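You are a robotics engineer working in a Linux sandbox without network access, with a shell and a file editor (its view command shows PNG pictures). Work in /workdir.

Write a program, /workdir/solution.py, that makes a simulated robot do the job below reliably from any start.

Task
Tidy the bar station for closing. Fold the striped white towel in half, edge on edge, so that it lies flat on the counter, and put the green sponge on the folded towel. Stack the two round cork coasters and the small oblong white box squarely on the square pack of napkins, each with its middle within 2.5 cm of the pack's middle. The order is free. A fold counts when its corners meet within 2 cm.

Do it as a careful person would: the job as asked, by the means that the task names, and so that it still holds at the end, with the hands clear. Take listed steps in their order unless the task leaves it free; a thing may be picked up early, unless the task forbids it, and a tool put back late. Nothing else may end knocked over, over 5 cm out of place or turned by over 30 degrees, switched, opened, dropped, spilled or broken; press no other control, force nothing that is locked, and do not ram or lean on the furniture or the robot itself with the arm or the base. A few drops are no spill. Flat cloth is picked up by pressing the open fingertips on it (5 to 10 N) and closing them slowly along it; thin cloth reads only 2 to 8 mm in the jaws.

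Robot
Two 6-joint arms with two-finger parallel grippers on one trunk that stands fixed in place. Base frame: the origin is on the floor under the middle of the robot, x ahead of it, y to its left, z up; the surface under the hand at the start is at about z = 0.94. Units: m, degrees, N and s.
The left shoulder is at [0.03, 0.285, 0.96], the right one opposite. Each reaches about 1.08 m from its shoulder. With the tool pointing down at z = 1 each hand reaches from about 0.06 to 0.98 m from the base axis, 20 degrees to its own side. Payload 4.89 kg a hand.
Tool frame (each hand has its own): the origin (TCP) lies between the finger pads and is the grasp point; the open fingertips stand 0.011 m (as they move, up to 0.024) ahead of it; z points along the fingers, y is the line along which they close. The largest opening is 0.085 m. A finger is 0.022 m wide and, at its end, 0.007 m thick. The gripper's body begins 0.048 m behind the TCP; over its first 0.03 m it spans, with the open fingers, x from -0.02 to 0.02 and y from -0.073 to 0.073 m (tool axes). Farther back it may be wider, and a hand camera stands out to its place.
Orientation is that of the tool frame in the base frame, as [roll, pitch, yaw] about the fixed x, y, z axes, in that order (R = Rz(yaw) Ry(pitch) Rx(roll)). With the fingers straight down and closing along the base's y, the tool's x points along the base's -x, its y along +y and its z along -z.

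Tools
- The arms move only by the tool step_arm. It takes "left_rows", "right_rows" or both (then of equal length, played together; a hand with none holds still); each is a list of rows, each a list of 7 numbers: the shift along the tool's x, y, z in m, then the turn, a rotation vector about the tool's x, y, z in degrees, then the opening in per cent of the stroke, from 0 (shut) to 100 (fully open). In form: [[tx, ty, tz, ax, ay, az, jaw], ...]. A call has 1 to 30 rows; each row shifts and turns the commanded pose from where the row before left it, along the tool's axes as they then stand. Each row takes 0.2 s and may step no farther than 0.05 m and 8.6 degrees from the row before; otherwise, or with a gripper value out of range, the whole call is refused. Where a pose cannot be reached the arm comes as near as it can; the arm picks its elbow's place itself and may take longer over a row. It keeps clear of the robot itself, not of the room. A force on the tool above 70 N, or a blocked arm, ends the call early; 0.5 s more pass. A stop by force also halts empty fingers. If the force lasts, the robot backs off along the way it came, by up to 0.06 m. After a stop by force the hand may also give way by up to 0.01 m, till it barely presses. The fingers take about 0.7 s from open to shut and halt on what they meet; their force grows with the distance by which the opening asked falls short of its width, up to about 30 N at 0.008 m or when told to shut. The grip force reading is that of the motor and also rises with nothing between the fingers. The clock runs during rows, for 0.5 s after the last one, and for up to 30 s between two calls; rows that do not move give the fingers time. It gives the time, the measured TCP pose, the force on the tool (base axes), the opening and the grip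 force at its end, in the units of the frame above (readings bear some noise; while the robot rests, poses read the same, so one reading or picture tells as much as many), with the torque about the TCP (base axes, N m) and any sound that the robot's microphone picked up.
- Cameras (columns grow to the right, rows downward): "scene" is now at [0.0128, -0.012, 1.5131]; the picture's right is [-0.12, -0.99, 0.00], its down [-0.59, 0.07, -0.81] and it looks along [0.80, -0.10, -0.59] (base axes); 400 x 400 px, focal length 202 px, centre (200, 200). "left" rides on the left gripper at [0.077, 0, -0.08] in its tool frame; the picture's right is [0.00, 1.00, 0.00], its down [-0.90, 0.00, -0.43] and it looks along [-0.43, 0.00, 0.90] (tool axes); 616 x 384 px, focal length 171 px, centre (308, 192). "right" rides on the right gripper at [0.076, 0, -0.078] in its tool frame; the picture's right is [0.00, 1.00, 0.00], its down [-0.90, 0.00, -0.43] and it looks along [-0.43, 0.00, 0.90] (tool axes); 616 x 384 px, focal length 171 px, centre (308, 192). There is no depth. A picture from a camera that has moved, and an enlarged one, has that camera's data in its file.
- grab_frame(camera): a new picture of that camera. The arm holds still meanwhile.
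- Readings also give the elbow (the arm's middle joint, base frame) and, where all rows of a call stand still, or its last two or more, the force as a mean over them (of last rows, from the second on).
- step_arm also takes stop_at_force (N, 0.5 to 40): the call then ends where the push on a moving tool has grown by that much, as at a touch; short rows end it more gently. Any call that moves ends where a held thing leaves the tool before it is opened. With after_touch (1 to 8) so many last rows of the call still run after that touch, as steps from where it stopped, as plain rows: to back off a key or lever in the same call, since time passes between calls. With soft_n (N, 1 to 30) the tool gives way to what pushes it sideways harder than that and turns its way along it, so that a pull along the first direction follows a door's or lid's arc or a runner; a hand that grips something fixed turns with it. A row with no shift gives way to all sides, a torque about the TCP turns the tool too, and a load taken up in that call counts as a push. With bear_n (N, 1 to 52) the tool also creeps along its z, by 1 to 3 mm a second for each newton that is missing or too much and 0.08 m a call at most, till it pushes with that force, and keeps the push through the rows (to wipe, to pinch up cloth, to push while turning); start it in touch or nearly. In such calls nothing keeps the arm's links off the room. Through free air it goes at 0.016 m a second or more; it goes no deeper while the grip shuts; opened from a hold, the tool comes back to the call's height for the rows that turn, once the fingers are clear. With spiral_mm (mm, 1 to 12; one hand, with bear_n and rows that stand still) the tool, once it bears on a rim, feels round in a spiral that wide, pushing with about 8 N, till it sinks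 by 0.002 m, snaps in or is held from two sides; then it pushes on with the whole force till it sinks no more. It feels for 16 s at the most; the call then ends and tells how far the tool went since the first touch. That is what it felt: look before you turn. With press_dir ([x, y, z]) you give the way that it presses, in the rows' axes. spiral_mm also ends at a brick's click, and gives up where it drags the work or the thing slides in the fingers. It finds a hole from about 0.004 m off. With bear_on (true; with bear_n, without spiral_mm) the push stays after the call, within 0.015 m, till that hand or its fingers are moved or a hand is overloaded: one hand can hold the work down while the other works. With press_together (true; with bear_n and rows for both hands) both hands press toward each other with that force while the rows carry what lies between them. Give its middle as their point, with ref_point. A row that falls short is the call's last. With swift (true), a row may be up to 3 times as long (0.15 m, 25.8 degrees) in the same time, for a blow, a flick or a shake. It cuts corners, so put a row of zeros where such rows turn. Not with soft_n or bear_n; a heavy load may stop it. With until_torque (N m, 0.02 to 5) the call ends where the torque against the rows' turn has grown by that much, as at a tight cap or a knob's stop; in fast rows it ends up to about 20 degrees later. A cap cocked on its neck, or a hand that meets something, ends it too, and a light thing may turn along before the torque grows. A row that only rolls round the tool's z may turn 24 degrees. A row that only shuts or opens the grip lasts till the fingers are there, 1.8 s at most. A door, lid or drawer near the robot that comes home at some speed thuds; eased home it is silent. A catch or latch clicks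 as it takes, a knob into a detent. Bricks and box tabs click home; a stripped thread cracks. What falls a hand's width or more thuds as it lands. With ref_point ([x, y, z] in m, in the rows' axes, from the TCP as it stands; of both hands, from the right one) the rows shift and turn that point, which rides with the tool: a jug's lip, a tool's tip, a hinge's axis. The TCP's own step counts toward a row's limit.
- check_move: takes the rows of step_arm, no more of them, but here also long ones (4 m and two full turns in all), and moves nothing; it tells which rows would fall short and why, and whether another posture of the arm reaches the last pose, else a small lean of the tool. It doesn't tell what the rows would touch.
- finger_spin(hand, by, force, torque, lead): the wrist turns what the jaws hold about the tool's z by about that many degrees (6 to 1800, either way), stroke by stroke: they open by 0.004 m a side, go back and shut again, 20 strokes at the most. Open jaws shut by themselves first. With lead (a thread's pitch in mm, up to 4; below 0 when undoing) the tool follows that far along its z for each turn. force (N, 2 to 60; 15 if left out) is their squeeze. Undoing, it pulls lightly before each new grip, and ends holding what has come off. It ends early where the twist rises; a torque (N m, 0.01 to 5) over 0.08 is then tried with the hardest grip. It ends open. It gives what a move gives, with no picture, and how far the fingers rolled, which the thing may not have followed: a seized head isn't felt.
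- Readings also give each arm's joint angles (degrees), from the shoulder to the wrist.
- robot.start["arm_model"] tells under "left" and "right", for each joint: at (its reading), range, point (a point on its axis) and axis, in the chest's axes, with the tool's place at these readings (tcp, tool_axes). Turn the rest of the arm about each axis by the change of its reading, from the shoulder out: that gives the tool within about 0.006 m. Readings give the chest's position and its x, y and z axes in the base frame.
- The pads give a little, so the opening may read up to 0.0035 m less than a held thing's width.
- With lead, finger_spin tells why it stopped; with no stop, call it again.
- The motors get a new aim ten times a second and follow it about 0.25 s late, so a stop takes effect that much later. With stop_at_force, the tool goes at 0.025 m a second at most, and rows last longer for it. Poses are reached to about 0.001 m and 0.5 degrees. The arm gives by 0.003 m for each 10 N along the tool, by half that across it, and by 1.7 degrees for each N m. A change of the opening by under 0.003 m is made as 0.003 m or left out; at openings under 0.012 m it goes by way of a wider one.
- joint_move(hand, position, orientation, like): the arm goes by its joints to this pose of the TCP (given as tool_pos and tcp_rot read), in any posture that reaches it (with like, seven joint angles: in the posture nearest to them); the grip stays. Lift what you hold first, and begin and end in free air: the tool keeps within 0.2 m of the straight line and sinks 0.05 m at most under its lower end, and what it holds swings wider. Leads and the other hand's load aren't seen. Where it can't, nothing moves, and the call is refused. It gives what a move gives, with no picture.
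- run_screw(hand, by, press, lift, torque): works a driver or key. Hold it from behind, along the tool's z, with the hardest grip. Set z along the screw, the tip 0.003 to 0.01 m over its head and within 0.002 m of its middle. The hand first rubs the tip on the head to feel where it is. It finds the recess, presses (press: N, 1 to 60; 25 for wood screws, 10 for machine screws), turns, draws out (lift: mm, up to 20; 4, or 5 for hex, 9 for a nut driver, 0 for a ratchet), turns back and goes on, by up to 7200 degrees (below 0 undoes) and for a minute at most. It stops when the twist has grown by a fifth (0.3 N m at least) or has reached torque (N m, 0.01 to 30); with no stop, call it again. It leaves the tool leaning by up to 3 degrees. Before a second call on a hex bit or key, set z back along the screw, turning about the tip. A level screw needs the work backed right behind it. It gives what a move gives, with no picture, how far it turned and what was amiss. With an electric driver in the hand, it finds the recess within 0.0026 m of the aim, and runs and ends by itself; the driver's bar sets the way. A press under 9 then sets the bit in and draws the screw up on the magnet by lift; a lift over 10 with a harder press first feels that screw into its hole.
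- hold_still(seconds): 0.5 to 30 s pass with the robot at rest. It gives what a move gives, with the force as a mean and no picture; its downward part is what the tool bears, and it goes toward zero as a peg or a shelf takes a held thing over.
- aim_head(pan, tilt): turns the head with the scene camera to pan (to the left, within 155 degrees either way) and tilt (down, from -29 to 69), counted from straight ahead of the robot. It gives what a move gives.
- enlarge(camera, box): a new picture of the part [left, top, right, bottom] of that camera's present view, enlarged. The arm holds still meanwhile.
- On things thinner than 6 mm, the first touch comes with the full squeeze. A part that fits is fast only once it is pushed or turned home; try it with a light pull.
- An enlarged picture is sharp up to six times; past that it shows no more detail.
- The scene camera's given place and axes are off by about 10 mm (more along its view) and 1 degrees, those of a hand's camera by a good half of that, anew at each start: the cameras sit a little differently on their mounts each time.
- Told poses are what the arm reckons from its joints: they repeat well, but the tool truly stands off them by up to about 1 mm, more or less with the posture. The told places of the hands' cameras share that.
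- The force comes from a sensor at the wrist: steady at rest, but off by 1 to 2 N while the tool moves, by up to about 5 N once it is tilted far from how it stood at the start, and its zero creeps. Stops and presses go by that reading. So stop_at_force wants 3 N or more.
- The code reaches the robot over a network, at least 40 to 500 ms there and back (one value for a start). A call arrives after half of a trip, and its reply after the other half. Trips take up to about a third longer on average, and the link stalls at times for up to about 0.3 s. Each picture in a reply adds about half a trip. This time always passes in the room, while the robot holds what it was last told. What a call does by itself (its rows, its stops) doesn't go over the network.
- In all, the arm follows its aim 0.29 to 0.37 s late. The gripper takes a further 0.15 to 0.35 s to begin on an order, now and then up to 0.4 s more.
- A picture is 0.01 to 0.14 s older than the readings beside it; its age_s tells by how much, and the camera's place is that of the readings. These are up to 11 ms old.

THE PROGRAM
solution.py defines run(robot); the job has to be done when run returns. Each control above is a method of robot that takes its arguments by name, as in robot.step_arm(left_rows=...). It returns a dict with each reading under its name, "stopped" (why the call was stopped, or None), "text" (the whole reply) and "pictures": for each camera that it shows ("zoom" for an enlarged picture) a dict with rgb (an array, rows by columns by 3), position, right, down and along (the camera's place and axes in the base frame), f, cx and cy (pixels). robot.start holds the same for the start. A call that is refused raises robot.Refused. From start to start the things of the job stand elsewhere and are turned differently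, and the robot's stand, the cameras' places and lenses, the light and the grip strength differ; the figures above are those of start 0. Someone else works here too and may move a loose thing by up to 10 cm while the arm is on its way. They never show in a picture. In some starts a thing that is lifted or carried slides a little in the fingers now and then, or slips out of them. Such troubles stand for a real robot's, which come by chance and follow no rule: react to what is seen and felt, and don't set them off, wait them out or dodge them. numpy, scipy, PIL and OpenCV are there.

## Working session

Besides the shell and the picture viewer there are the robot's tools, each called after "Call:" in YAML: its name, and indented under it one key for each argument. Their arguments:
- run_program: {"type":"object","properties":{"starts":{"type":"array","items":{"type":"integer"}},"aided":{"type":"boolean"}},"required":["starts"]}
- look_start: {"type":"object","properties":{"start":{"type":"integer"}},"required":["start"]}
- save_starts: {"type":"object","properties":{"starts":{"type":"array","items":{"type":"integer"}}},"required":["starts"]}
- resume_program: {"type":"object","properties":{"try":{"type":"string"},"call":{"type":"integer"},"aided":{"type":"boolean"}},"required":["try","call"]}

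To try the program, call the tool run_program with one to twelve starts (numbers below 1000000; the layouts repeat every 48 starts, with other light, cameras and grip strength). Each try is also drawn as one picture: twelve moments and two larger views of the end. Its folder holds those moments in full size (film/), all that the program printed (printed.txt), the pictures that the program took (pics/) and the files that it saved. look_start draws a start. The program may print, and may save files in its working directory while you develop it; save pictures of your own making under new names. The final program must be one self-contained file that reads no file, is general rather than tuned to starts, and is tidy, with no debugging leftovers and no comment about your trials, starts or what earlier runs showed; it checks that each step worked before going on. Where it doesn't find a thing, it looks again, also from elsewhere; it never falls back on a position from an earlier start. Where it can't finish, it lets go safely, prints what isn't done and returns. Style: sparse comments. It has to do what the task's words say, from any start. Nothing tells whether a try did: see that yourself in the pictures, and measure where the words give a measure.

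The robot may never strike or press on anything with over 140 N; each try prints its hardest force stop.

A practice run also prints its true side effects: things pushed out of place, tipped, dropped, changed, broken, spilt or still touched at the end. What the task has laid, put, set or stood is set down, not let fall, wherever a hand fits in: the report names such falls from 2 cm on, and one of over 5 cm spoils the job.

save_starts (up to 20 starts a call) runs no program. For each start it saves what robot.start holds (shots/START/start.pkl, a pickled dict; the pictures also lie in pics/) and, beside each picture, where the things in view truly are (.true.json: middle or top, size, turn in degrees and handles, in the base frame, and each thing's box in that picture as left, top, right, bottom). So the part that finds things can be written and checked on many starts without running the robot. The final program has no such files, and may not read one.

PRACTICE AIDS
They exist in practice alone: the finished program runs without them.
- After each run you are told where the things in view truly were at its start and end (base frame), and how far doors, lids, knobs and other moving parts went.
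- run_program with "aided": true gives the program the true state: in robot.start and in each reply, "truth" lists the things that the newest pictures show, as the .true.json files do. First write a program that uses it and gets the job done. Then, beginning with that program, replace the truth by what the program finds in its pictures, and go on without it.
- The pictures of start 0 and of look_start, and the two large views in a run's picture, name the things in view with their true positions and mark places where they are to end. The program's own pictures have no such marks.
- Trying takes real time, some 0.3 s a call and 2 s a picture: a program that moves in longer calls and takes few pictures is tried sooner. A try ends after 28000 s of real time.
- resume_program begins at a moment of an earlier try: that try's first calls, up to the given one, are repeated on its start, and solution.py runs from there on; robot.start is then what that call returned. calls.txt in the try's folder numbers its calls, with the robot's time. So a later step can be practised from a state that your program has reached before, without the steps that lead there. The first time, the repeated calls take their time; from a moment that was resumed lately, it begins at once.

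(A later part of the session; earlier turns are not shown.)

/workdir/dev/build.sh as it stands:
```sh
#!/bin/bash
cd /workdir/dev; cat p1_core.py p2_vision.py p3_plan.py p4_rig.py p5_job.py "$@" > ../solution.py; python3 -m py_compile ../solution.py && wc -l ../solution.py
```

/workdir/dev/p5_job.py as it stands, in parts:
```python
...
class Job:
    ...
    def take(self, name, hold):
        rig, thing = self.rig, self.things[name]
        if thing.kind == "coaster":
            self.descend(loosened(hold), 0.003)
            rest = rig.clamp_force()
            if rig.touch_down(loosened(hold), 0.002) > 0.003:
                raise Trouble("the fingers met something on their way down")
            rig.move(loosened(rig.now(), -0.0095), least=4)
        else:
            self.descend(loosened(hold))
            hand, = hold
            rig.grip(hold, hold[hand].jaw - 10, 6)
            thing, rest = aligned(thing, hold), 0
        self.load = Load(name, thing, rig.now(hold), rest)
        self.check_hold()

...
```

Call:
run_program:
  starts: [224,233,19,20,43,31]
  aided: true

```text
start 224: the program ran to its end; ended at 246 s after 133 calls; force stops 0; side effects: none; picture: runs/045_start224/film.png
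truly, at the start (base frame, m): bar towel middle [0.544, 0.181, 0.941], its own corners [[0.69, 0.023, 0.941], [0.692, 0.325, 0.941], [0.408, 0.333, 0.941], [0.406, 0.032, 0.943]], 100% lying open; coaster middle [0.646, -0.116, 0.943], turned -40.0 degrees; napkin pack middle [0.879, 0.039, 0.96], turned -29.0 degrees; coaster middle [0.532, -0.303, 0.943], turned -26.0 degrees; cocktail pick box middle [0.927, -0.148, 0.955], turned 90.0 degrees; sponge middle [0.978, 0.305, 0.956]; rinser plate middle [0.695, -0.338, 0.963], slid to -0.0 (shut 0.0, open 0.006)
truly, at the end (base frame, m): bar towel middle [0.504, 0.181, 0.942], its own corners [[0.571, 0.023, 0.943], [0.58, 0.324, 0.943], [0.577, 0.328, 0.941], [0.564, 0.026, 0.941]], 51% lying open; coaster middle [0.878, 0.038, 0.983], turned -42.0 degrees; napkin pack middle [0.879, 0.039, 0.96], turned -29.0 degrees; coaster middle [0.878, 0.038, 0.989], turned -28.0 degrees; cocktail pick box middle [0.88, 0.041, 1.007], turned 151.0 degrees; sponge middle [0.505, 0.18, 0.958]; ice block middle [0.64, -0.558, 1.01], turned 85.0 degrees; cutting board middle [0.579, -0.634, 0.96], turned 92.0 degrees; rinser plate middle [0.695, -0.338, 0.963], slid to -0.0 (shut 0.0, open 0.006)
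truly, parts that move: rinser plate slides from 0 (shut) to 6 (open) mm: -0 at the start, -0 to -0 on the way, -0 at the end
Trouble: the fingers met something on their way down

start 233: the program ran to its end; ended at 240 s after 122 calls; force stops 0; side effects: none; picture: runs/045_start233/film.png
truly, at the start (base frame, m): bar towel middle [0.544, 0.281, 0.941], its own corners [[0.69, 0.123, 0.941], [0.692, 0.425, 0.941], [0.408, 0.433, 0.941], [0.406, 0.132, 0.943]], 100% lying open; mixing counter top [0.76, -0.55, 0.94], turned 90.0 degrees; coaster middle [0.465, 0.001, 0.943], turned -106.0 degrees; napkin pack middle [0.687, -0.057, 0.96], turned -72.0 degrees; coaster middle [0.538, -0.253, 0.943], turned 134.0 degrees; cocktail pick box middle [0.963, -0.003, 0.955], turned 90.0 degrees; sponge middle [1.003, 0.322, 0.956]; rinser plate middle [0.695, -0.238, 0.963], slid to -0.0 (shut 0.0, open 0.006); ice block middle [0.64, -0.458, 1.01], turned 85.0 degrees; small shaker tin middle [0.775, -0.475, 1.183], turned 90.0 degrees; shaker tin middle [0.775, -0.475, 1.05], turned 90.0 degrees; cutting board middle [0.579, -0.534, 0.96], turned 92.0 degrees
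truly, at the end (base frame, m): bar towel middle [0.507, 0.281, 0.942], its own corners [[0.573, 0.123, 0.943], [0.581, 0.425, 0.943], [0.58, 0.428, 0.941], [0.566, 0.127, 0.941]], 52% lying open; mixing counter top [0.76, -0.55, 0.94], turned 90.0 degrees; coaster middle [0.69, -0.058, 0.983], turned -138.0 degrees; napkin pack middle [0.688, -0.057, 0.96], turned -72.0 degrees; coaster middle [0.689, -0.058, 0.989], turned 101.0 degrees; cocktail pick box middle [0.687, -0.058, 1.007], turned 108.0 degrees; sponge middle [0.508, 0.28, 0.958]; ice block middle [0.64, -0.458, 1.01], turned 85.0 degrees; cutting board middle [0.579, -0.534, 0.96], turned 92.0 degrees; small shaker tin middle [0.775, -0.475, 1.183], turned 90.0 degrees; rinser plate middle [0.695, -0.238, 0.963], slid to -0.0 (shut 0.0, open 0.006); shaker tin middle [0.775, -0.475, 1.05], turned 90.0 degrees
truly, parts that move: rinser plate slides from 0 (shut) to 6 (open) mm: -0 at the start, -0 to -0 on the way, -0 at the end

start 19: the program ran to its end; ended at 250 s after 129 calls; force stops 0; side effects: none; picture: runs/045_start19/film.png
truly, at the start (base frame, m): bar towel middle [0.544, 0.232, 0.941], its own corners [[0.689, 0.074, 0.941], [0.692, 0.375, 0.941], [0.408, 0.383, 0.941], [0.406, 0.082, 0.943]], 100% lying open; coaster middle [0.448, -0.023, 0.943], turned -119.0 degrees; napkin pack middle [0.835, 0.025, 0.96], turned -124.0 degrees; coaster middle [0.445, -0.252, 0.943], turned 160.0 degrees; cocktail pick box middle [0.937, 0.312, 0.955], turned 90.0 degrees; sponge middle [0.759, 0.276, 0.956]; rinser plate middle [0.695, -0.288, 0.963], slid to -0.0 (shut 0.0, open 0.006)
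truly, at the end (base frame, m): bar towel middle [0.504, 0.229, 0.942], its own corners [[0.574, 0.072, 0.942], [0.577, 0.374, 0.943], [0.573, 0.377, 0.941], [0.564, 0.075, 0.941]], 51% lying open; coaster middle [0.839, 0.023, 0.983], turned -140.0 degrees; napkin pack middle [0.835, 0.025, 0.96], turned -124.0 degrees; coaster middle [0.837, 0.024, 0.989], turned 150.0 degrees; cocktail pick box middle [0.837, 0.022, 1.007], turned 55.0 degrees; sponge middle [0.507, 0.226, 0.958]; ice block middle [0.64, -0.508, 1.01], turned 85.0 degrees; cutting board middle [0.579, -0.584, 0.96], turned 92.0 degrees; rinser plate middle [0.695, -0.288, 0.963], slid to -0.0 (shut 0.0, open 0.006); small shaker tin middle [0.775, -0.525, 1.183], turned 90.0 degrees
truly, parts that move: rinser plate slides from 0 (shut) to 6 (open) mm: -0 at the start, -0 to -0 on the way, -0 at the end

start 20: the program ran to its end; ended at 257 s after 121 calls; force stops 0; side effects: none; picture: runs/045_start20/film.png
truly, at the start (base frame, m): bar towel middle [0.544, 0.231, 0.941], its own corners [[0.69, 0.073, 0.941], [0.692, 0.375, 0.941], [0.408, 0.383, 0.941], [0.406, 0.082, 0.943]], 100% lying open; coaster middle [0.529, -0.023, 0.943], turned 63.0 degrees; napkin pack middle [0.67, -0.098, 0.96], turned -62.0 degrees; coaster middle [0.521, -0.305, 0.943], turned -98.0 degrees; cocktail pick box middle [0.846, 0.031, 0.955], turned 90.0 degrees; sponge middle [0.816, 0.122, 0.956]; rinser plate middle [0.695, -0.288, 0.963], slid to -0.0 (shut 0.0, open 0.006); ice block middle [0.64, -0.508, 1.01], turned 85.0 degrees; small shaker tin middle [0.775, -0.525, 1.183], turned 90.0 degrees; shaker tin middle [0.775, -0.525, 1.05], turned 90.0 degrees; cutting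 board middle [0.579, -0.584, 0.96], turned 92.0 degrees
truly, at the end (base frame, m): bar towel middle [0.504, 0.23, 0.942], its own corners [[0.568, 0.071, 0.943], [0.58, 0.373, 0.943], [0.58, 0.377, 0.941], [0.562, 0.075, 0.941]], 51% lying open; coaster middle [0.671, -0.099, 0.983], turned 31.0 degrees; napkin pack middle [0.67, -0.098, 0.96], turned -62.0 degrees; coaster middle [0.671, -0.098, 0.989], turned -99.0 degrees; cocktail pick box middle [0.671, -0.101, 1.007], turned 118.0 degrees; sponge middle [0.509, 0.233, 0.958]; ice block middle [0.64, -0.508, 1.01], turned 85.0 degrees; cutting board middle [0.579, -0.584, 0.96], turned 92.0 degrees; rinser plate middle [0.695, -0.288, 0.963], slid to -0.0 (shut 0.0, open 0.006); small shaker tin middle [0.775, -0.525, 1.183], turned 90.0 degrees
truly, parts that move: rinser plate slides from 0 (shut) to 6 (open) mm: -0 at the start, -0 to -0 on the way, -0 at the end

start 43: the program ran to its end; ended at 234 s after 124 calls; force stops 0; side effects: none; picture: runs/045_start43/film.png
truly, at the start (base frame, m): bar towel middle [0.594, 0.281, 0.941], its own corners [[0.74, 0.123, 0.941], [0.742, 0.425, 0.941], [0.458, 0.433, 0.941], [0.456, 0.132, 0.943]], 100% lying open; mixing counter top [0.81, -0.55, 0.94], turned 90.0 degrees; coaster middle [0.625, -0.04, 0.943], turned -42.0 degrees; napkin pack middle [0.832, 0.01, 0.96], turned -159.0 degrees; coaster middle [0.564, -0.225, 0.943], turned 53.0 degrees; cocktail pick box middle [0.932, 0.309, 0.955], turned 90.0 degrees; sponge middle [1.041, 0.189, 0.956]; rinser plate middle [0.745, -0.238, 0.963], slid to -0.0 (shut 0.0, open 0.006)
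truly, at the end (base frame, m): bar towel middle [0.553, 0.284, 0.942], its own corners [[0.62, 0.125, 0.943], [0.629, 0.427, 0.943], [0.622, 0.433, 0.941], [0.614, 0.131, 0.941]], 50% lying open; mixing counter top [0.81, -0.55, 0.94], turned 90.0 degrees; coaster middle [0.832, 0.008, 0.983], turned -42.0 degrees; napkin pack middle [0.832, 0.01, 0.96], turned -159.0 degrees; coaster middle [0.831, 0.008, 0.989], turned 62.0 degrees; cocktail pick box middle [0.832, 0.009, 1.007], turned 111.0 degrees; sponge middle [0.557, 0.284, 0.958]; cutting board middle [0.629, -0.534, 0.96], turned 92.0 degrees; ice block middle [0.69, -0.458, 1.01], turned 85.0 degrees
truly, parts that move: rinser plate slides from 0 (shut) to 6 (open) mm: -0 at the start, -0 to -0 on the way, -0 at the end

start 31: the program ran to its end; ended at 233 s after 124 calls; force stops 0; side effects: none; picture: runs/045_start31/film.png
truly, at the start (base frame, m): bar towel middle [0.544, 0.231, 0.941], its own corners [[0.69, 0.073, 0.941], [0.692, 0.375, 0.941], [0.408, 0.383, 0.941], [0.406, 0.082, 0.943]], 100% lying open; mixing counter top [0.76, -0.6, 0.94], turned 90.0 degrees; coaster middle [0.581, -0.052, 0.943], turned 83.0 degrees; napkin pack middle [0.914, -0.105, 0.96], turned 162.0 degrees; coaster middle [0.433, -0.32, 0.943], turned -12.0 degrees; cocktail pick box middle [0.757, 0.032, 0.955], turned 90.0 degrees; sponge middle [0.919, 0.323, 0.956]; rinser plate middle [0.695, -0.288, 0.963], slid to -0.0 (shut 0.0, open 0.006); ice block middle [0.64, -0.508, 1.01], turned 85.0 degrees; small shaker tin middle [0.775, -0.525, 1.183], turned 90.0 degrees; shaker tin middle [0.775, -0.525, 1.05], turned 90.0 degrees
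truly, at the end (base frame, m): bar towel middle [0.501, 0.234, 0.943], its own corners [[0.573, 0.077, 0.943], [0.572, 0.379, 0.943], [0.561, 0.387, 0.941], [0.568, 0.085, 0.941]], 50% lying open; coaster middle [0.913, -0.107, 0.983], turned 72.0 degrees; napkin pack middle [0.914, -0.105, 0.96], turned 163.0 degrees; coaster middle [0.913, -0.109, 0.989], turned -3.0 degrees; cocktail pick box middle [0.913, -0.108, 1.007], turned 72.0 degrees; sponge middle [0.503, 0.235, 0.958]; ice block middle [0.64, -0.508, 1.01], turned 85.0 degrees; cutting board middle [0.579, -0.584, 0.96], turned 92.0 degrees; rinser plate middle [0.695, -0.288, 0.963], slid to -0.0 (shut 0.0, open 0.006); small shaker tin middle [0.775, -0.525, 1.183], turned 90.0 degrees
truly, parts that move: rinser plate slides from 0 (shut) to 6 (open) mm: -0 at the start, -0 to -0 on the way, -0 at the end
```

```bash
cd /workdir/runs; for s in 224 233 19 20 43 31; do echo == $s; awk '/^take .*coaster/{p=1} /^ferry/{p=0} p' 045_start$s/log.txt | grep -E "^  #|->|TROUBLE in take|\*\*" | grep -v -E "stop_at_force" | cut -c1-170 | head -24; done
```

```text
== 224
  #52 t=116 1s n=5 l[0.629,-0.045,1.014] F[0.8,0.4,0.7] w0.0 g26 r[0.628,-0.187,1.014] F[0.2,-0.4,1.] w0.0 g26 
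  #56 t=123 2s n=5 l[0.641,-0.054,0.965] F[0.3,0.9,-0.3] w0.0 g26 r[0.642,-0.178,0.964] F[0.2,-4.7,4.6] w0.0 g26 
  -> True 2.5 [-90.  15.  -3.]
  -> True 2.5 [-90.  15.  -3.]
  #57 t=125 3s n=5 bear_n=10 press_together=True l[0.642,-0.055,0.965] F[1.,8.3,0.4] w0.0 g22 r[0.642,-0.177,0.964] F[-0.2,-10.5,4.9] w0.0 g22 
  -> True 9.1 [-90.  15.  -3.]
  #75 t=148 2s n=5 l[0.526,-0.23,1.014] F[0.7,0.7,1.1] w0.0 g26 r[0.502,-0.369,1.014] F[0.,-0.1,0.3] w0.0 g26 
  #79 t=156 2s n=5 l[0.538,-0.241,0.965] F[1.3,2.5,0.4] w0.0 g25 r[0.516,-0.363,0.965] F[-0.5,-2.6,-0.1] w0.0 g22 
  -> True 2.7 [-100.   14.   -5.]
  -> True 2.7 [-100.   14.   -5.]
  #80 t=158 3s n=5 bear_n=10 press_together=True l[0.538,-0.241,0.965] F[2.2,8.,1.6] w0.0 g22 r[0.517,-0.362,0.965] F[-1.8,-8.8,0.1] w0.0 g22 
  -> True 8.6 [-100.   14.   -5.]
== 233
  #52 t=124 2s n=5 l[0.476,0.069,1.014] F[0.1,0.1,-0.3] w0.0 g22 r[0.451,-0.071,1.014] F[-0.3,-0.4,0.5] w0.0 g27 
  #56 t=132 2s n=5 l[0.474,0.06,0.965] F[0.1,1.2,-0.5] w0.0 g21 r[0.452,-0.06,0.964] F[-0.6,-1.2,-0.3] w0.0 g27 
  -> False 1.4 [-100.   -0.   -2.]
  #57 t=133 2s n=2 l[0.474,0.06,0.965] F[2.1,7.,0.] w0.0 g28 r[0.453,-0.06,0.964] F[-1.8,-7.1,0.3] w0.0 g28 
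  -> True 7.4 [-100.   -0.   -2.]
  #58 t=135 3s n=5 bear_n=10 press_together=True l[0.474,0.06,0.965] F[2.3,10.5,0.3] w0.0 g28 r[0.452,-0.06,0.964] F[-2.4,-10.5,0.7] w0.0 g28 
  -> True 10.9 [-100.   -0.   -2.]
  #76 t=160 2s n=5 l[0.544,-0.181,1.013] F[0.,-0.6,-0.3] w0.0 g31 r[0.494,-0.315,1.013] F[-1.6,0.7,0.5] w0.0 g27 
  #80 t=168 2s n=5 l[0.553,-0.194,0.965] F[0.2,-0.4,0.3] w0.0 g31 r[0.51,-0.31,0.964] F[-1.4,0.3,0.3] w0.0 g27 
  -> False 0.3 [-110.   13.   -8.]
  #81 t=169 2s n=2 l[0.553,-0.195,0.965] F[2.,3.5,-0.1] w0.0 g27 r[0.511,-0.309,0.964] F[-2.9,-3.5,0.8] w0.0 g28 
  -> True 4.5 [-110.   13.   -8.]
  #82 t=171 4s n=5 bear_n=10 press_together=True l[0.553,-0.195,0.965] F[4.2,9.2,0.5] w0.0 g28 r[0.511,-0.308,0.965] F[-5.5,-10.,1.3] w0.0 g28 
  -> True 11.0 [-110.   13.   -8.]
== 19
  #51 t=122 2s n=5 l[0.436,0.047,1.015] F[0.1,0.3,0.4] w0.0 g23 r[0.436,-0.095,1.015] F[-0.6,0.3,0.6] w0.0 g30 
  #55 t=130 2s n=5 l[0.444,0.038,0.965] F[0.4,3.,0.5] w0.0 g23 r[0.443,-0.086,0.965] F[-0.6,-3.,0.] w0.0 g30 
  -> True 3.0 [-90.   8.  -2.]
  -> True 3.0 [-90.   8.  -2.]
  #56 t=132 3s n=5 bear_n=10 press_together=True l[0.444,0.038,0.965] F[-0.1,8.4,0.6] w0.0 g31 r[0.444,-0.085,0.965] F[-0.2,-9.7,2.5] w0.0 g31 
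  -> True 9.0 [-90.   8.  -2.]
  #75 t=160 2s n=5 l[0.446,-0.18,1.014] F[0.3,0.6,0.9] w0.0 g32 r[0.422,-0.321,1.014] F[-0.8,0.2,-0.1] w0.0 g32 
  #79 t=167 2s n=5 l[0.451,-0.192,0.965] F[1.1,2.8,3.4] w0.0 g33 r[0.43,-0.313,0.964] F[-1.1,-1.6,2.8] w0.0 g32 
  -> False 2.0 [-100.    8.   -3.]
  #80 t=168 2s n=2 l[0.451,-0.192,0.965] F[2.6,7.3,4.2] w0.0 g31 r[0.43,-0.313,0.964] F[-2.9,-7.1,3.2] w0.0 g31 
  -> True 7.2 [-100.    8.   -3.]
  #81 t=170 3s n=5 bear_n=10 press_together=True l[0.451,-0.192,0.965] F[1.9,9.9,4.9] w0.0 g31 r[0.43,-0.313,0.964] F[-2.9,-8.4,2.8] w0.0 g30 
  -> True 9.1 [-100.    8.   -3.]
== 20
  #51 t=132 2s n=5 l[0.529,0.048,1.015] F[0.2,0.6,0.2] w0.0 g35 r[0.529,-0.094,1.014] F[0.4,-0.1,-0.1] w0.0 g31 
  #55 t=140 3s n=5 l[0.529,0.038,0.965] F[-0.5,-0.2,0.1] w0.0 g35 r[0.529,-0.085,0.964] F[0.2,-2.,2.7] w0.0 g32 
  -> False 0.8 [-90.   0.  -3.]
  #56 t=141 2s n=2 l[0.529,0.038,0.965] F[0.1,6.,0.5] w0.0 g34 r[0.529,-0.085,0.964] F[-0.8,-7.,3.1] w0.0 g34 
  -> True 6.4 [-90.   0.  -3.]
  #57 t=143 4s n=5 bear_n=10 press_together=True l[0.529,0.038,0.965] F[-0.7,9.9,2.9] w0.0 g34 r[0.529,-0.084,0.964] F[-0.9,-10.4,3.5] w0.0 g34 
  -> True 10.0 [-90.   0.  -3.]
  #75 t=172 2s n=5 l[0.541,-0.234,1.014] F[-0.1,-0.3,0.7] w0.0 g36 r[0.47,-0.358,1.014] F[0.1,0.6,0.2] w0.0 g28 
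  #79 t=181 3s n=5 l[0.548,-0.248,0.964] F[0.8,1.7,-0.6] w0.0 g35 r[0.486,-0.355,0.965] F[-0.6,-0.9,0.4] w0.0 g28 
  -> False 1.8 [-120.   12.  -10.]
  #80 t=182 2s n=2 l[0.548,-0.248,0.964] F[3.,7.,0.1] w0.0 g34 r[0.487,-0.355,0.965] F[-3.4,-6.9,0.6] w0.0 g34 
  -> True 7.9 [-120.   12.  -10.]
  #81 t=184 3s n=5 bear_n=10 press_together=True l[0.548,-0.248,0.964] F[4.6,9.,0.4] w0.0 g34 r[0.486,-0.355,0.965] F[-4.2,-8.7,0.5] w0.0 g34 
  -> True 10.2 [-120.   12.  -10.]
== 43
  #54 t=125 2s n=5 l[0.628,0.033,1.015] F[0.1,0.1,0.8] w0.0 g21 r[0.604,-0.107,1.015] F[0.7,0.,0.1] w0.0 g22 
  #58 t=132 2s n=5 l[0.633,0.022,0.965] F[0.2,1.5,0.8] w0.0 g20 r[0.611,-0.1,0.965] F[0.1,-2.,1.] w0.0 g22 
  -> False 2.0 [-100.    8.   -4.]
  #59 t=134 2s n=2 l[0.633,0.021,0.965] F[1.2,6.7,1.2] w0.0 g17 r[0.612,-0.1,0.965] F[-0.6,-6.9,1.6] w0.0 g17 
  -> True 7.2 [-100.    8.   -4.]
  #60 t=135 2s n=5 bear_n=10 press_together=True l[0.633,0.021,0.965] F[1.3,9.4,1.3] w0.0 g16 r[0.613,-0.1,0.965] F[-1.6,-10.3,1.4] w0.0 g17 
  -> True 10.3 [-100.    8.   -4.]
  #77 t=157 1s n=5 l[0.561,-0.148,1.01] F[0.,-0.7,0.9] w0.0 g21 r[0.513,-0.281,1.009] F[0.6,-0.7,2.1] w0.0 g22 
  #81 t=164 2s n=5 l[0.579,-0.164,0.964] F[0.3,1.5,2.] w0.0 g20 r[0.536,-0.281,0.965] F[-0.7,-2.6,1.7] w0.0 g17 
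  -> False 2.3 [-110.   24.  -12.]
  #82 t=165 2s n=2 l[0.58,-0.164,0.964] F[2.,5.5,1.8] w0.0 g21 r[0.537,-0.28,0.964] F[-1.8,-7.1,0.7] w0.0 g17 
  -> True 6.8 [-110.   24.  -12.]
  #83 t=167 2s n=5 bear_n=10 press_together=True l[0.58,-0.164,0.964] F[3.2,8.5,1.9] w0.0 g17 r[0.536,-0.28,0.964] F[-2.6,-10.6,1.3] w0.0 g17 
  -> True 10.2 [-110.   24.  -12.]
== 31
  #51 t=119 2s n=5 l[0.547,0.019,1.007] F[0.4,0.2,0.5] w0.0 g16 r[0.547,-0.123,1.007] F[0.7,0.5,0.8] w0.0 g17 
  #55 t=126 2s n=5 l[0.573,0.01,0.963] F[-0.2,1.4,0.2] w0.0 g16 r[0.573,-0.113,0.964] F[0.5,-0.5,-0.1] w0.0 g17 
  -> False 0.7 [-91.  31.  -3.]
  #56 t=127 2s n=2 l[0.574,0.01,0.963] F[-0.2,7.,0.8] w0.0 g12 r[0.573,-0.113,0.964] F[0.3,-6.5,1.6] w0.0 g13 
  -> True 6.4 [-91.  31.  -3.]
  #57 t=129 3s n=5 bear_n=10 press_together=True l[0.574,0.01,0.963] F[-0.2,9.9,1.1] w0.0 g12 r[0.573,-0.113,0.964] F[0.4,-10.,0.8] w0.0 g12 
  -> True 9.6 [-91.  31.  -3.]
  #75 t=153 2s n=5 l[0.425,-0.241,1.006] F[-0.5,-0.1,-0.3] w0.0 g16 r[0.377,-0.375,1.007] F[0.6,-0.5,0.3] w0.0 g18 
  #79 t=161 2s n=5 l[0.445,-0.259,0.963] F[-0.4,0.4,0.2] w0.0 g16 r[0.404,-0.375,0.963] F[0.6,-0.9,0.5] w0.0 g18 
  -> False -0.2 [-111.   28.  -13.]
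  #80 t=162 2s n=2 l[0.446,-0.259,0.964] F[1.6,5.7,1.3] w0.0 g12 r[0.405,-0.375,0.963] F[-1.2,-6.7,-0.3] w0.0 g12 
  -> True 5.7 [-111.   28.  -13.]
  #81 t=164 4s n=5 bear_n=10 press_together=True l[0.445,-0.259,0.964] F[2.3,9.7,1.4] w0.0 g12 r[0.405,-0.374,0.963] F[-2.5,-10.3,-0.5] w0.0 g12 
  -> True 9.6 [-111.   28.  -13.]
```

```bash
cd /workdir/dev; sed -i 's/loosened(rig.now(), -0.0095), least=4/loosened(rig.now(), -0.011), least=4/' p5_job.py; grep -n "0.011), least=4" p5_job.py; ./build.sh; cp ../solution.py old/final_d.py; grep -n -E "truth|open\(|pickle|dbg" ../solution.py; python3 -m pyflakes ../solution.py 2>&1 | head
```

```text
300:            rig.move(loosened(rig.now(), -0.011), least=4)
1473 ../solution.py
python3.13: No module named pyflakes
```

Call:
run_program:
  starts: [240,241,242,243,244,245,246,247,248,249,250,251]

```text
start 240: the program ran to its end; ended at 365 s after 170 calls; force stops 0; side effects: none; picture: runs/046_start240/film.png
truly, at the start (base frame, m): bar towel middle [0.956, -0.131, 0.941], its own corners [[0.81, 0.026, 0.941], [0.808, -0.275, 0.941], [1.092, -0.283, 0.941], [1.094, 0.018, 0.943]], 100% lying open; mixing counter top [0.74, 0.7, 0.94], turned -90.0 degrees; coaster middle [1.065, 0.153, 0.943], turned 76.0 degrees; napkin pack middle [0.558, 0.174, 0.96], turned -180.0 degrees; coaster middle [1.055, 0.328, 0.943], turned -45.0 degrees; cocktail pick box middle [0.57, 0.008, 0.955], turned -90.0 degrees; sponge middle [0.449, -0.214, 0.956]; rinser plate middle [0.805, 0.388, 0.963], slid to -0.0 (shut 0.0, open 0.006)
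truly, at the end (base frame, m): bar towel middle [0.797, -0.067, 0.942], its own corners [[0.874, 0.086, 0.941], [0.865, -0.216, 0.941], [0.863, -0.217, 0.943], [0.862, 0.085, 0.945]], 52% lying open; mixing counter top [0.74, 0.7, 0.94], turned -90.0 degrees; coaster middle [0.558, 0.173, 0.983], turned 94.0 degrees; napkin pack middle [0.558, 0.173, 0.96], turned -180.0 degrees; coaster middle [0.558, 0.173, 0.989], turned -50.0 degrees; cocktail pick box middle [0.56, 0.176, 1.007], turned -90.0 degrees; sponge middle [0.798, -0.068, 0.958]; small shaker tin middle [0.725, 0.625, 1.183], turned -90.0 degrees
truly, parts that move: rinser plate slides from 0 (shut) to 6 (open) mm: -0 at the start, -0 to -0 on the way, -0 at the end

start 241: the program ran to its end; ended at 269 s after 122 calls; force stops 0; side effects: none; picture: runs/046_start241/film.png
truly, at the start (base frame, m): bar towel middle [0.594, 0.232, 0.941], its own corners [[0.739, 0.074, 0.941], [0.742, 0.375, 0.941], [0.458, 0.383, 0.941], [0.456, 0.082, 0.943]], 100% lying open; coaster middle [0.489, -0.07, 0.943], turned 16.0 degrees; napkin pack middle [0.867, -0.147, 0.96], turned 131.0 degrees; coaster middle [0.568, -0.216, 0.943], turned -56.0 degrees; cocktail pick box middle [0.833, 0.128, 0.955], turned 90.0 degrees; sponge middle [0.952, 0.298, 0.956]; rinser plate middle [0.745, -0.288, 0.963], slid to -0.0 (shut 0.0, open 0.006)
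truly, at the end (base frame, m): bar towel middle [0.56, 0.235, 0.942], its own corners [[0.621, 0.073, 0.941], [0.632, 0.375, 0.943], [0.625, 0.391, 0.941], [0.637, 0.09, 0.941]], 55% lying open; coaster middle [0.868, -0.147, 0.989], turned 15.0 degrees; napkin pack middle [0.867, -0.146, 0.96], turned 131.0 degrees; coaster middle [0.869, -0.147, 0.983], turned -47.0 degrees; cocktail pick box middle [0.867, -0.147, 1.007], turned 42.0 degrees; sponge middle [0.565, 0.235, 0.958]; ice block middle [0.69, -0.508, 1.01], turned 85.0 degrees; cutting board middle [0.629, -0.584, 0.96], turned 92.0 degrees
truly, parts that move: rinser plate slides from 0 (shut) to 6 (open) mm: -0 at the start, -0 to -0 on the way, -0 at the end

start 242: the program ran to its end; ended at 265 s after 134 calls; force stops 0; side effects: none; picture: runs/046_start242/film.png
truly, at the start (base frame, m): bar towel middle [0.544, 0.231, 0.941], its own corners [[0.69, 0.073, 0.941], [0.692, 0.375, 0.941], [0.408, 0.383, 0.941], [0.406, 0.082, 0.943]], 100% lying open; coaster middle [0.462, 0.007, 0.943], turned 69.0 degrees; napkin pack middle [0.92, 0.036, 0.96], turned 97.0 degrees; coaster middle [0.531, -0.155, 0.943], turned 85.0 degrees; cocktail pick box middle [0.807, 0.155, 0.955], turned 90.0 degrees; sponge middle [0.949, 0.305, 0.956]; rinser plate middle [0.695, -0.288, 0.963], slid to -0.0 (shut 0.0, open 0.006)
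truly, at the end (base frame, m): bar towel middle [0.508, 0.229, 0.942], its own corners [[0.572, 0.072, 0.943], [0.582, 0.374, 0.943], [0.586, 0.373, 0.941], [0.564, 0.073, 0.941]], 52% lying open; coaster middle [0.918, 0.037, 0.989], turned 16.0 degrees; napkin pack middle [0.92, 0.036, 0.96], turned 97.0 degrees; coaster middle [0.919, 0.036, 0.983], turned 62.0 degrees; cocktail pick box middle [0.919, 0.036, 1.007], turned 98.0 degrees; sponge middle [0.512, 0.234, 0.958]; ice block middle [0.64, -0.508, 1.01], turned 85.0 degrees; cutting board middle [0.579, -0.584, 0.96], turned 92.0 degrees; rinser plate middle [0.695, -0.288, 0.963], slid to -0.0 (shut 0.0, open 0.006); small shaker tin middle [0.775, -0.525, 1.183], turned 90.0 degrees
truly, parts that move: rinser plate slides from 0 (shut) to 6 (open) mm: -0 at the start, -0 to -0 on the way, -0 at the end
Trouble: the fingers met something on their way down

start 243: the program ran to its end; ended at 257 s after 133 calls; force stops 0; side effects: none; picture: runs/046_start243/film.png
truly, at the start (base frame, m): bar towel middle [0.544, 0.131, 0.941], its own corners [[0.69, -0.027, 0.941], [0.692, 0.275, 0.941], [0.408, 0.283, 0.941], [0.406, -0.018, 0.943]], 100% lying open; mixing counter top [0.76, -0.7, 0.94], turned 90.0 degrees; coaster middle [0.594, -0.196, 0.943], turned -92.0 degrees; napkin pack middle [0.731, -0.099, 0.96], turned 138.0 degrees; coaster middle [0.542, -0.389, 0.943], turned 117.0 degrees; cocktail pick box middle [1.012, -0.031, 0.955], turned 90.0 degrees; sponge middle [0.78, 0.108, 0.956]; rinser plate middle [0.695, -0.388, 0.963], slid to -0.0 (shut 0.0, open 0.006); ice block middle [0.64, -0.608, 1.01], turned 85.0 degrees; small shaker tin middle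 [0.775, -0.625, 1.183], turned 90.0 degrees; shaker tin middle [0.775, -0.625, 1.05], turned 90.0 degrees; cutting board middle [0.579, -0.684, 0.96], turned 92.0 degrees
truly, at the end (base frame, m): bar towel middle [0.504, 0.136, 0.942], its own corners [[0.572, -0.021, 0.943], [0.575, 0.281, 0.943], [0.576, 0.283, 0.941], [0.566, -0.018, 0.941]], 51% lying open; coaster middle [0.731, -0.099, 0.983], turned -90.0 degrees; napkin pack middle [0.731, -0.099, 0.96], turned 138.0 degrees; coaster middle [0.73, -0.098, 0.989], turned 116.0 degrees; cocktail pick box middle [0.731, -0.098, 1.007], turned 137.0 degrees; sponge middle [0.509, 0.134, 0.958]; ice block middle [0.64, -0.608, 1.01], turned 85.0 degrees; rinser plate middle [0.695, -0.388, 0.963], slid to -0.0 (shut 0.0, open 0.006); cutting board middle [0.579, -0.684, 0.96], turned 92.0 degrees
truly, parts that move: rinser plate slides from 0 (shut) to 6 (open) mm: -0 at the start, -0 to -0 on the way, -0 at the end
Trouble: the fingers met something on their way down

start 244: the program ran to its end; ended at 240 s after 121 calls; force stops 0; side effects: none; picture: runs/046_start244/film.png
truly, at the start (base frame, m): bar towel middle [0.544, 0.181, 0.941], its own corners [[0.69, 0.023, 0.941], [0.692, 0.325, 0.941], [0.408, 0.333, 0.941], [0.406, 0.032, 0.943]], 100% lying open; mixing counter top [0.76, -0.65, 0.94], turned 90.0 degrees; coaster middle [0.576, -0.159, 0.943], turned 167.0 degrees; napkin pack middle [0.906, -0.043, 0.96], turned 166.0 degrees; coaster middle [0.527, -0.321, 0.943], turned -154.0 degrees; cocktail pick box middle [0.782, 0.014, 0.955], turned 90.0 degrees; sponge middle [0.89, 0.263, 0.956]; rinser plate middle [0.695, -0.338, 0.963], slid to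 -0.0 (shut 0.0, open 0.006); ice block middle [0.64, -0.558, 1.01], turned 85.0 degrees
truly, at the end (base frame, m): bar towel middle [0.503, 0.181, 0.942], its own corners [[0.568, 0.021, 0.943], [0.581, 0.323, 0.943], [0.576, 0.328, 0.941], [0.563, 0.027, 0.941]], 51% lying open; coaster middle [0.906, -0.046, 0.983], turned 176.0 degrees; napkin pack middle [0.906, -0.043, 0.96], turned 165.0 degrees; coaster middle [0.904, -0.046, 0.989], turned -155.0 degrees; cocktail pick box middle [0.905, -0.047, 1.007], turned 75.0 degrees; sponge middle [0.506, 0.178, 0.958]; ice block middle [0.64, -0.558, 1.01], turned 85.0 degrees; cutting board middle [0.579, -0.634, 0.96], turned 92.0 degrees; rinser plate middle [0.695, -0.338, 0.963], slid to -0.0 (shut 0.0, open 0.006)
truly, parts that move: rinser plate slides from 0 (shut) to 6 (open) mm: -0 at the start, -0 to -0 on the way, -0 at the end

start 245: the program ran to its end; ended at 252 s after 125 calls; force stops 0; side effects: none; picture: runs/046_start245/film.png
truly, at the start (base frame, m): bar towel middle [0.544, 0.231, 0.941], its own corners [[0.69, 0.073, 0.941], [0.692, 0.375, 0.941], [0.408, 0.383, 0.941], [0.406, 0.082, 0.943]], 100% lying open; mixing counter top [0.76, -0.6, 0.94], turned 90.0 degrees; coaster middle [0.442, -0.037, 0.943], turned 159.0 degrees; napkin pack middle [0.738, -0.127, 0.96], turned -166.0 degrees; coaster middle [0.542, -0.199, 0.943], turned 67.0 degrees; cocktail pick box middle [1.021, -0.06, 0.955], turned 90.0 degrees; sponge middle [0.99, 0.157, 0.956]; rinser plate middle [0.695, -0.288, 0.963], slid to -0.0 (shut 0.0, open 0.006); ice block middle [0.64, -0.508, 1.01], turned 85.0 degrees; small shaker tin middle [0.775, -0.525, 1.183],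 turned 90.0 degrees; shaker tin middle [0.775, -0.525, 1.05], turned 90.0 degrees; cutting board middle [0.579, -0.584, 0.96], turned 92.0 degrees
truly, at the end (base frame, m): bar towel middle [0.507, 0.234, 0.942], its own corners [[0.577, 0.076, 0.942], [0.577, 0.378, 0.943], [0.568, 0.39, 0.941], [0.582, 0.089, 0.941]], 54% lying open; coaster middle [0.74, -0.13, 0.989], turned 106.0 degrees; napkin pack middle [0.738, -0.127, 0.96], turned -166.0 degrees; cocktail pick box middle [0.74, -0.13, 1.007], turned 105.0 degrees; sponge middle [0.51, 0.232, 0.958]; ice block middle [0.64, -0.508, 1.01], turned 85.0 degrees; cutting board middle [0.579, -0.584, 0.96], turned 92.0 degrees; rinser plate middle [0.695, -0.288, 0.963], slid to -0.0 (shut 0.0, open 0.006); small shaker tin middle [0.775, -0.525, 1.183], turned 90.0 degrees
truly, parts that move: rinser plate slides from 0 (shut) to 6 (open) mm: -0 at the start, -0 to -0 on the way, -0 at the end

start 246: the program ran to its end; ended at 235 s after 124 calls; force stops 0; side effects: none; picture: runs/046_start246/film.png
truly, at the start (base frame, m): bar towel middle [0.594, 0.232, 0.941], its own corners [[0.739, 0.074, 0.941], [0.742, 0.375, 0.941], [0.458, 0.383, 0.941], [0.456, 0.082, 0.943]], 100% lying open; coaster middle [0.506, -0.147, 0.943], turned 108.0 degrees; napkin pack middle [0.864, 0.106, 0.96], turned -106.0 degrees; coaster middle [0.598, -0.309, 0.943], turned 142.0 degrees; cocktail pick box middle [0.975, 0.006, 0.955], turned 90.0 degrees; sponge middle [0.933, 0.3, 0.956]; rinser plate middle [0.745, -0.288, 0.963], slid to -0.0 (shut 0.0, open 0.006)
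truly, at the end (base frame, m): bar towel middle [0.558, 0.23, 0.942], its own corners [[0.622, 0.074, 0.943], [0.63, 0.375, 0.943], [0.639, 0.374, 0.941], [0.615, 0.073, 0.941]], 53% lying open; mixing counter top [0.81, -0.6, 0.94], turned 90.0 degrees; coaster middle [0.865, 0.104, 0.983], turned 96.0 degrees; napkin pack middle [0.864, 0.106, 0.96], turned -106.0 degrees; coaster middle [0.865, 0.103, 0.989], turned 149.0 degrees; cocktail pick box middle [0.864, 0.103, 1.007], turned 75.0 degrees; sponge middle [0.562, 0.228, 0.958]; ice block middle [0.69, -0.508, 1.01], turned 85.0 degrees; cutting board middle [0.629, -0.584, 0.96], turned 92.0 degrees
truly, parts that move: rinser plate slides from 0 (shut) to 6 (open) mm: -0 at the start, -0 to -0 on the way, -0 at the end

start 247: the program ran to its end; ended at 226 s after 122 calls; force stops 0; side effects: none; picture: runs/046_start247/film.png
truly, at the start (base frame, m): bar towel middle [0.544, 0.181, 0.941], its own corners [[0.69, 0.023, 0.941], [0.692, 0.325, 0.941], [0.408, 0.333, 0.941], [0.406, 0.032, 0.943]], 100% lying open; coaster middle [0.451, -0.095, 0.943], turned -73.0 degrees; napkin pack middle [0.605, -0.051, 0.96], turned 14.0 degrees; coaster middle [0.493, -0.275, 0.943], turned 129.0 degrees; cocktail pick box middle [0.921, -0.164, 0.955], turned 90.0 degrees; sponge middle [1.0, 0.097, 0.956]; rinser plate middle [0.695, -0.338, 0.963], slid to -0.0 (shut 0.0, open 0.006); ice block middle [0.64, -0.558, 1.01], turned 85.0 degrees; small shaker tin middle [0.775, -0.575, 1.183], turned 90.0 degrees
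truly, at the end (base frame, m): bar towel middle [0.513, 0.18, 0.942], its own corners [[0.578, 0.024, 0.943], [0.58, 0.326, 0.943], [0.59, 0.328, 0.941], [0.581, 0.026, 0.941]], 54% lying open; coaster middle [0.607, -0.052, 0.983], turned -74.0 degrees; napkin pack middle [0.605, -0.051, 0.96], turned 14.0 degrees; coaster middle [0.606, -0.051, 0.989], turned 130.0 degrees; cocktail pick box middle [0.606, -0.053, 1.007], turned 104.0 degrees; sponge middle [0.518, 0.186, 0.958]; ice block middle [0.64, -0.558, 1.01], turned 85.0 degrees; cutting board middle [0.579, -0.634, 0.96], turned 92.0 degrees; rinser plate middle [0.695, -0.338, 0.963], slid to -0.0 (shut 0.0, open 0.006)
truly, parts that move: rinser plate slides from 0 (shut) to 6 (open) mm: -0 at the start, -0 to -0 on the way, -0 at the end

start 248: the program ran to its end; ended at 299 s after 161 calls; force stops 0; side effects: none; picture: runs/046_start248/film.png
truly, at the start (base frame, m): bar towel middle [0.544, 0.231, 0.941], its own corners [[0.69, 0.073, 0.941], [0.692, 0.375, 0.941], [0.408, 0.383, 0.941], [0.406, 0.082, 0.943]], 100% lying open; mixing counter top [0.76, -0.6, 0.94], turned 90.0 degrees; coaster middle [0.451, -0.182, 0.943], turned 4.0 degrees; napkin pack middle [0.513, -0.023, 0.96], turned 25.0 degrees; coaster middle [0.505, -0.319, 0.943], turned -36.0 degrees; cocktail pick box middle [0.937, 0.033, 0.955], turned 90.0 degrees; sponge middle [0.865, 0.231, 0.956]; rinser plate middle [0.695, -0.288, 0.963], slid to -0.0 (shut 0.0, open 0.006); ice block middle [0.64, -0.508, 1.01], turned 85.0 degrees
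truly, at the end (base frame, m): bar towel middle [0.506, 0.235, 0.942], its own corners [[0.575, 0.078, 0.942], [0.573, 0.38, 0.943], [0.572, 0.388, 0.941], [0.58, 0.086, 0.941]], 53% lying open; coaster middle [0.592, -0.016, 0.983], turned 5.0 degrees; napkin pack middle [0.589, -0.017, 0.96], turned 25.0 degrees; coaster middle [0.59, -0.019, 0.989], turned -25.0 degrees; cocktail pick box middle [0.591, -0.018, 1.007], turned 115.0 degrees; sponge middle [0.511, 0.235, 0.958]; ice block middle [0.64, -0.508, 1.01], turned 85.0 degrees; cutting board middle [0.579, -0.584, 0.96], turned 92.0 degrees; rinser plate middle [0.695, -0.288, 0.963], slid to -0.0 (shut 0.0, open 0.006); small shaker tin middle [0.775, -0.525, 1.183], turned 90.0 degrees
truly, parts that move: rinser plate slides from 0 (shut) to 6 (open) mm: -0 at the start, -0 to -0 on the way, -0 at the end
Trouble: a move fell short: stopped in row 10 (left hand): the held thing left the tool; the commanded pose is now the measured one

start 249: the program ran to its end; ended at 249 s after 121 calls; force stops 0; side effects: none; picture: runs/046_start249/film.png
truly, at the start (base frame, m): bar towel middle [0.544, 0.231, 0.941], its own corners [[0.69, 0.073, 0.941], [0.692, 0.375, 0.941], [0.408, 0.383, 0.941], [0.406, 0.082, 0.943]], 100% lying open; mixing counter top [0.76, -0.6, 0.94], turned 90.0 degrees; coaster middle [0.462, -0.138, 0.943], turned -49.0 degrees; napkin pack middle [0.655, -0.015, 0.96], turned 163.0 degrees; coaster middle [0.437, -0.311, 0.943], turned 161.0 degrees; cocktail pick box middle [1.014, 0.13, 0.955], turned 90.0 degrees; sponge middle [0.878, 0.259, 0.956]; rinser plate middle [0.695, -0.288, 0.963], slid to -0.0 (shut 0.0, open 0.006); ice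 block middle [0.64, -0.508, 1.01], turned 85.0 degrees
truly, at the end (base frame, m): bar towel middle [0.506, 0.229, 0.942], its own corners [[0.573, 0.073, 0.943], [0.577, 0.374, 0.943], [0.578, 0.377, 0.941], [0.57, 0.076, 0.941]], 52% lying open; coaster middle [0.657, -0.014, 0.983], turned -49.0 degrees; napkin pack middle [0.655, -0.015, 0.96], turned 162.0 degrees; coaster middle [0.657, -0.014, 0.989], turned 160.0 degrees; cocktail pick box middle [0.655, -0.014, 1.007], turned 72.0 degrees; sponge middle [0.511, 0.228, 0.958]; ice block middle [0.64, -0.508, 1.01], turned 85.0 degrees; cutting board middle [0.579, -0.584, 0.96], turned 92.0 degrees; rinser plate middle [0.695, -0.288, 0.963], slid to -0.0 (shut 0.0, open 0.006); small shaker tin middle [0.775, -0.525, 1.183], turned 90.0 degrees
truly, parts that move: rinser plate slides from 0 (shut) to 6 (open) mm: -0 at the start, -0 to -0 on the way, -0 at the end

start 250: the program ran to its end; ended at 411 s after 211 calls; force stops 0; side effects: none; picture: runs/046_start250/film.png
truly, at the start (base frame, m): bar towel middle [0.956, -0.131, 0.941], its own corners [[0.81, 0.026, 0.941], [0.808, -0.275, 0.941], [1.092, -0.283, 0.941], [1.094, 0.018, 0.943]], 100% lying open; mixing counter top [0.74, 0.7, 0.94], turned -90.0 degrees; coaster middle [0.843, 0.165, 0.943], turned -18.0 degrees; napkin pack middle [0.688, -0.043, 0.96], turned 73.0 degrees; coaster middle [1.015, 0.386, 0.943], turned -85.0 degrees; cocktail pick box middle [0.422, 0.024, 0.955], turned -90.0 degrees; sponge middle [0.672, -0.265, 0.956]
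truly, at the end (base frame, m): bar towel middle [0.855, 0.014, 0.942], its own corners [[0.926, 0.17, 0.941], [0.92, -0.132, 0.941], [0.922, -0.137, 0.943], [0.927, 0.164, 0.944]], 53% lying open; coaster middle [0.689, -0.042, 0.983], turned -17.0 degrees; napkin pack middle [0.688, -0.043, 0.96], turned 73.0 degrees; coaster middle [0.687, -0.042, 0.989], turned -99.0 degrees; cocktail pick box middle [0.687, -0.041, 1.007], turned -107.0 degrees; sponge middle [0.863, 0.016, 0.958]; small shaker tin middle [0.725, 0.625, 1.183], turned -90.0 degrees
truly, parts that move: rinser plate slides from 0 (shut) to 6 (open) mm: -0 at the start, -0 to -0 on the way, -0 at the end
Trouble: the second coaster is not in the fingers

start 251: the program ran to its end; ended at 226 s after 119 calls; force stops 0; side effects: none; picture: runs/046_start251/film.png
truly, at the start (base frame, m): bar towel middle [0.594, 0.231, 0.941], its own corners [[0.74, 0.073, 0.941], [0.742, 0.375, 0.941], [0.458, 0.383, 0.941], [0.456, 0.082, 0.943]], 100% lying open; coaster middle [0.571, -0.101, 0.943], turned -53.0 degrees; napkin pack middle [0.706, -0.007, 0.96], turned -169.0 degrees; coaster middle [0.53, -0.259, 0.943], turned 136.0 degrees; cocktail pick box middle [1.053, 0.183, 0.955], turned 90.0 degrees; sponge middle [0.857, 0.233, 0.956]; rinser plate middle [0.745, -0.288, 0.963], slid to -0.0 (shut 0.0, open 0.006); ice block middle [0.69, -0.508, 1.01], turned 85.0 degrees; small shaker tin middle [0.825, -0.525, 1.183], turned 90.0 degrees
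truly, at the end (base frame, m): bar towel middle [0.562, 0.233, 0.942], its own corners [[0.623, 0.075, 0.942], [0.629, 0.377, 0.943], [0.635, 0.384, 0.941], [0.633, 0.083, 0.941]], 55% lying open; mixing counter top [0.81, -0.6, 0.94], turned 90.0 degrees; coaster middle [0.708, -0.009, 0.983], turned -53.0 degrees; napkin pack middle [0.706, -0.007, 0.96], turned -170.0 degrees; coaster middle [0.707, -0.008, 0.989], turned 135.0 degrees; cocktail pick box middle [0.706, -0.007, 1.007], turned 101.0 degrees; sponge middle [0.566, 0.235, 0.958]; ice block middle [0.69, -0.508, 1.01], turned 85.0 degrees; cutting board middle [0.629, -0.584, 0.96], turned 92.0 degrees
truly, parts that move: rinser plate slides from 0 (shut) to 6 (open) mm: -0 at the start, -0 to -0 on the way, -0 at the end
```

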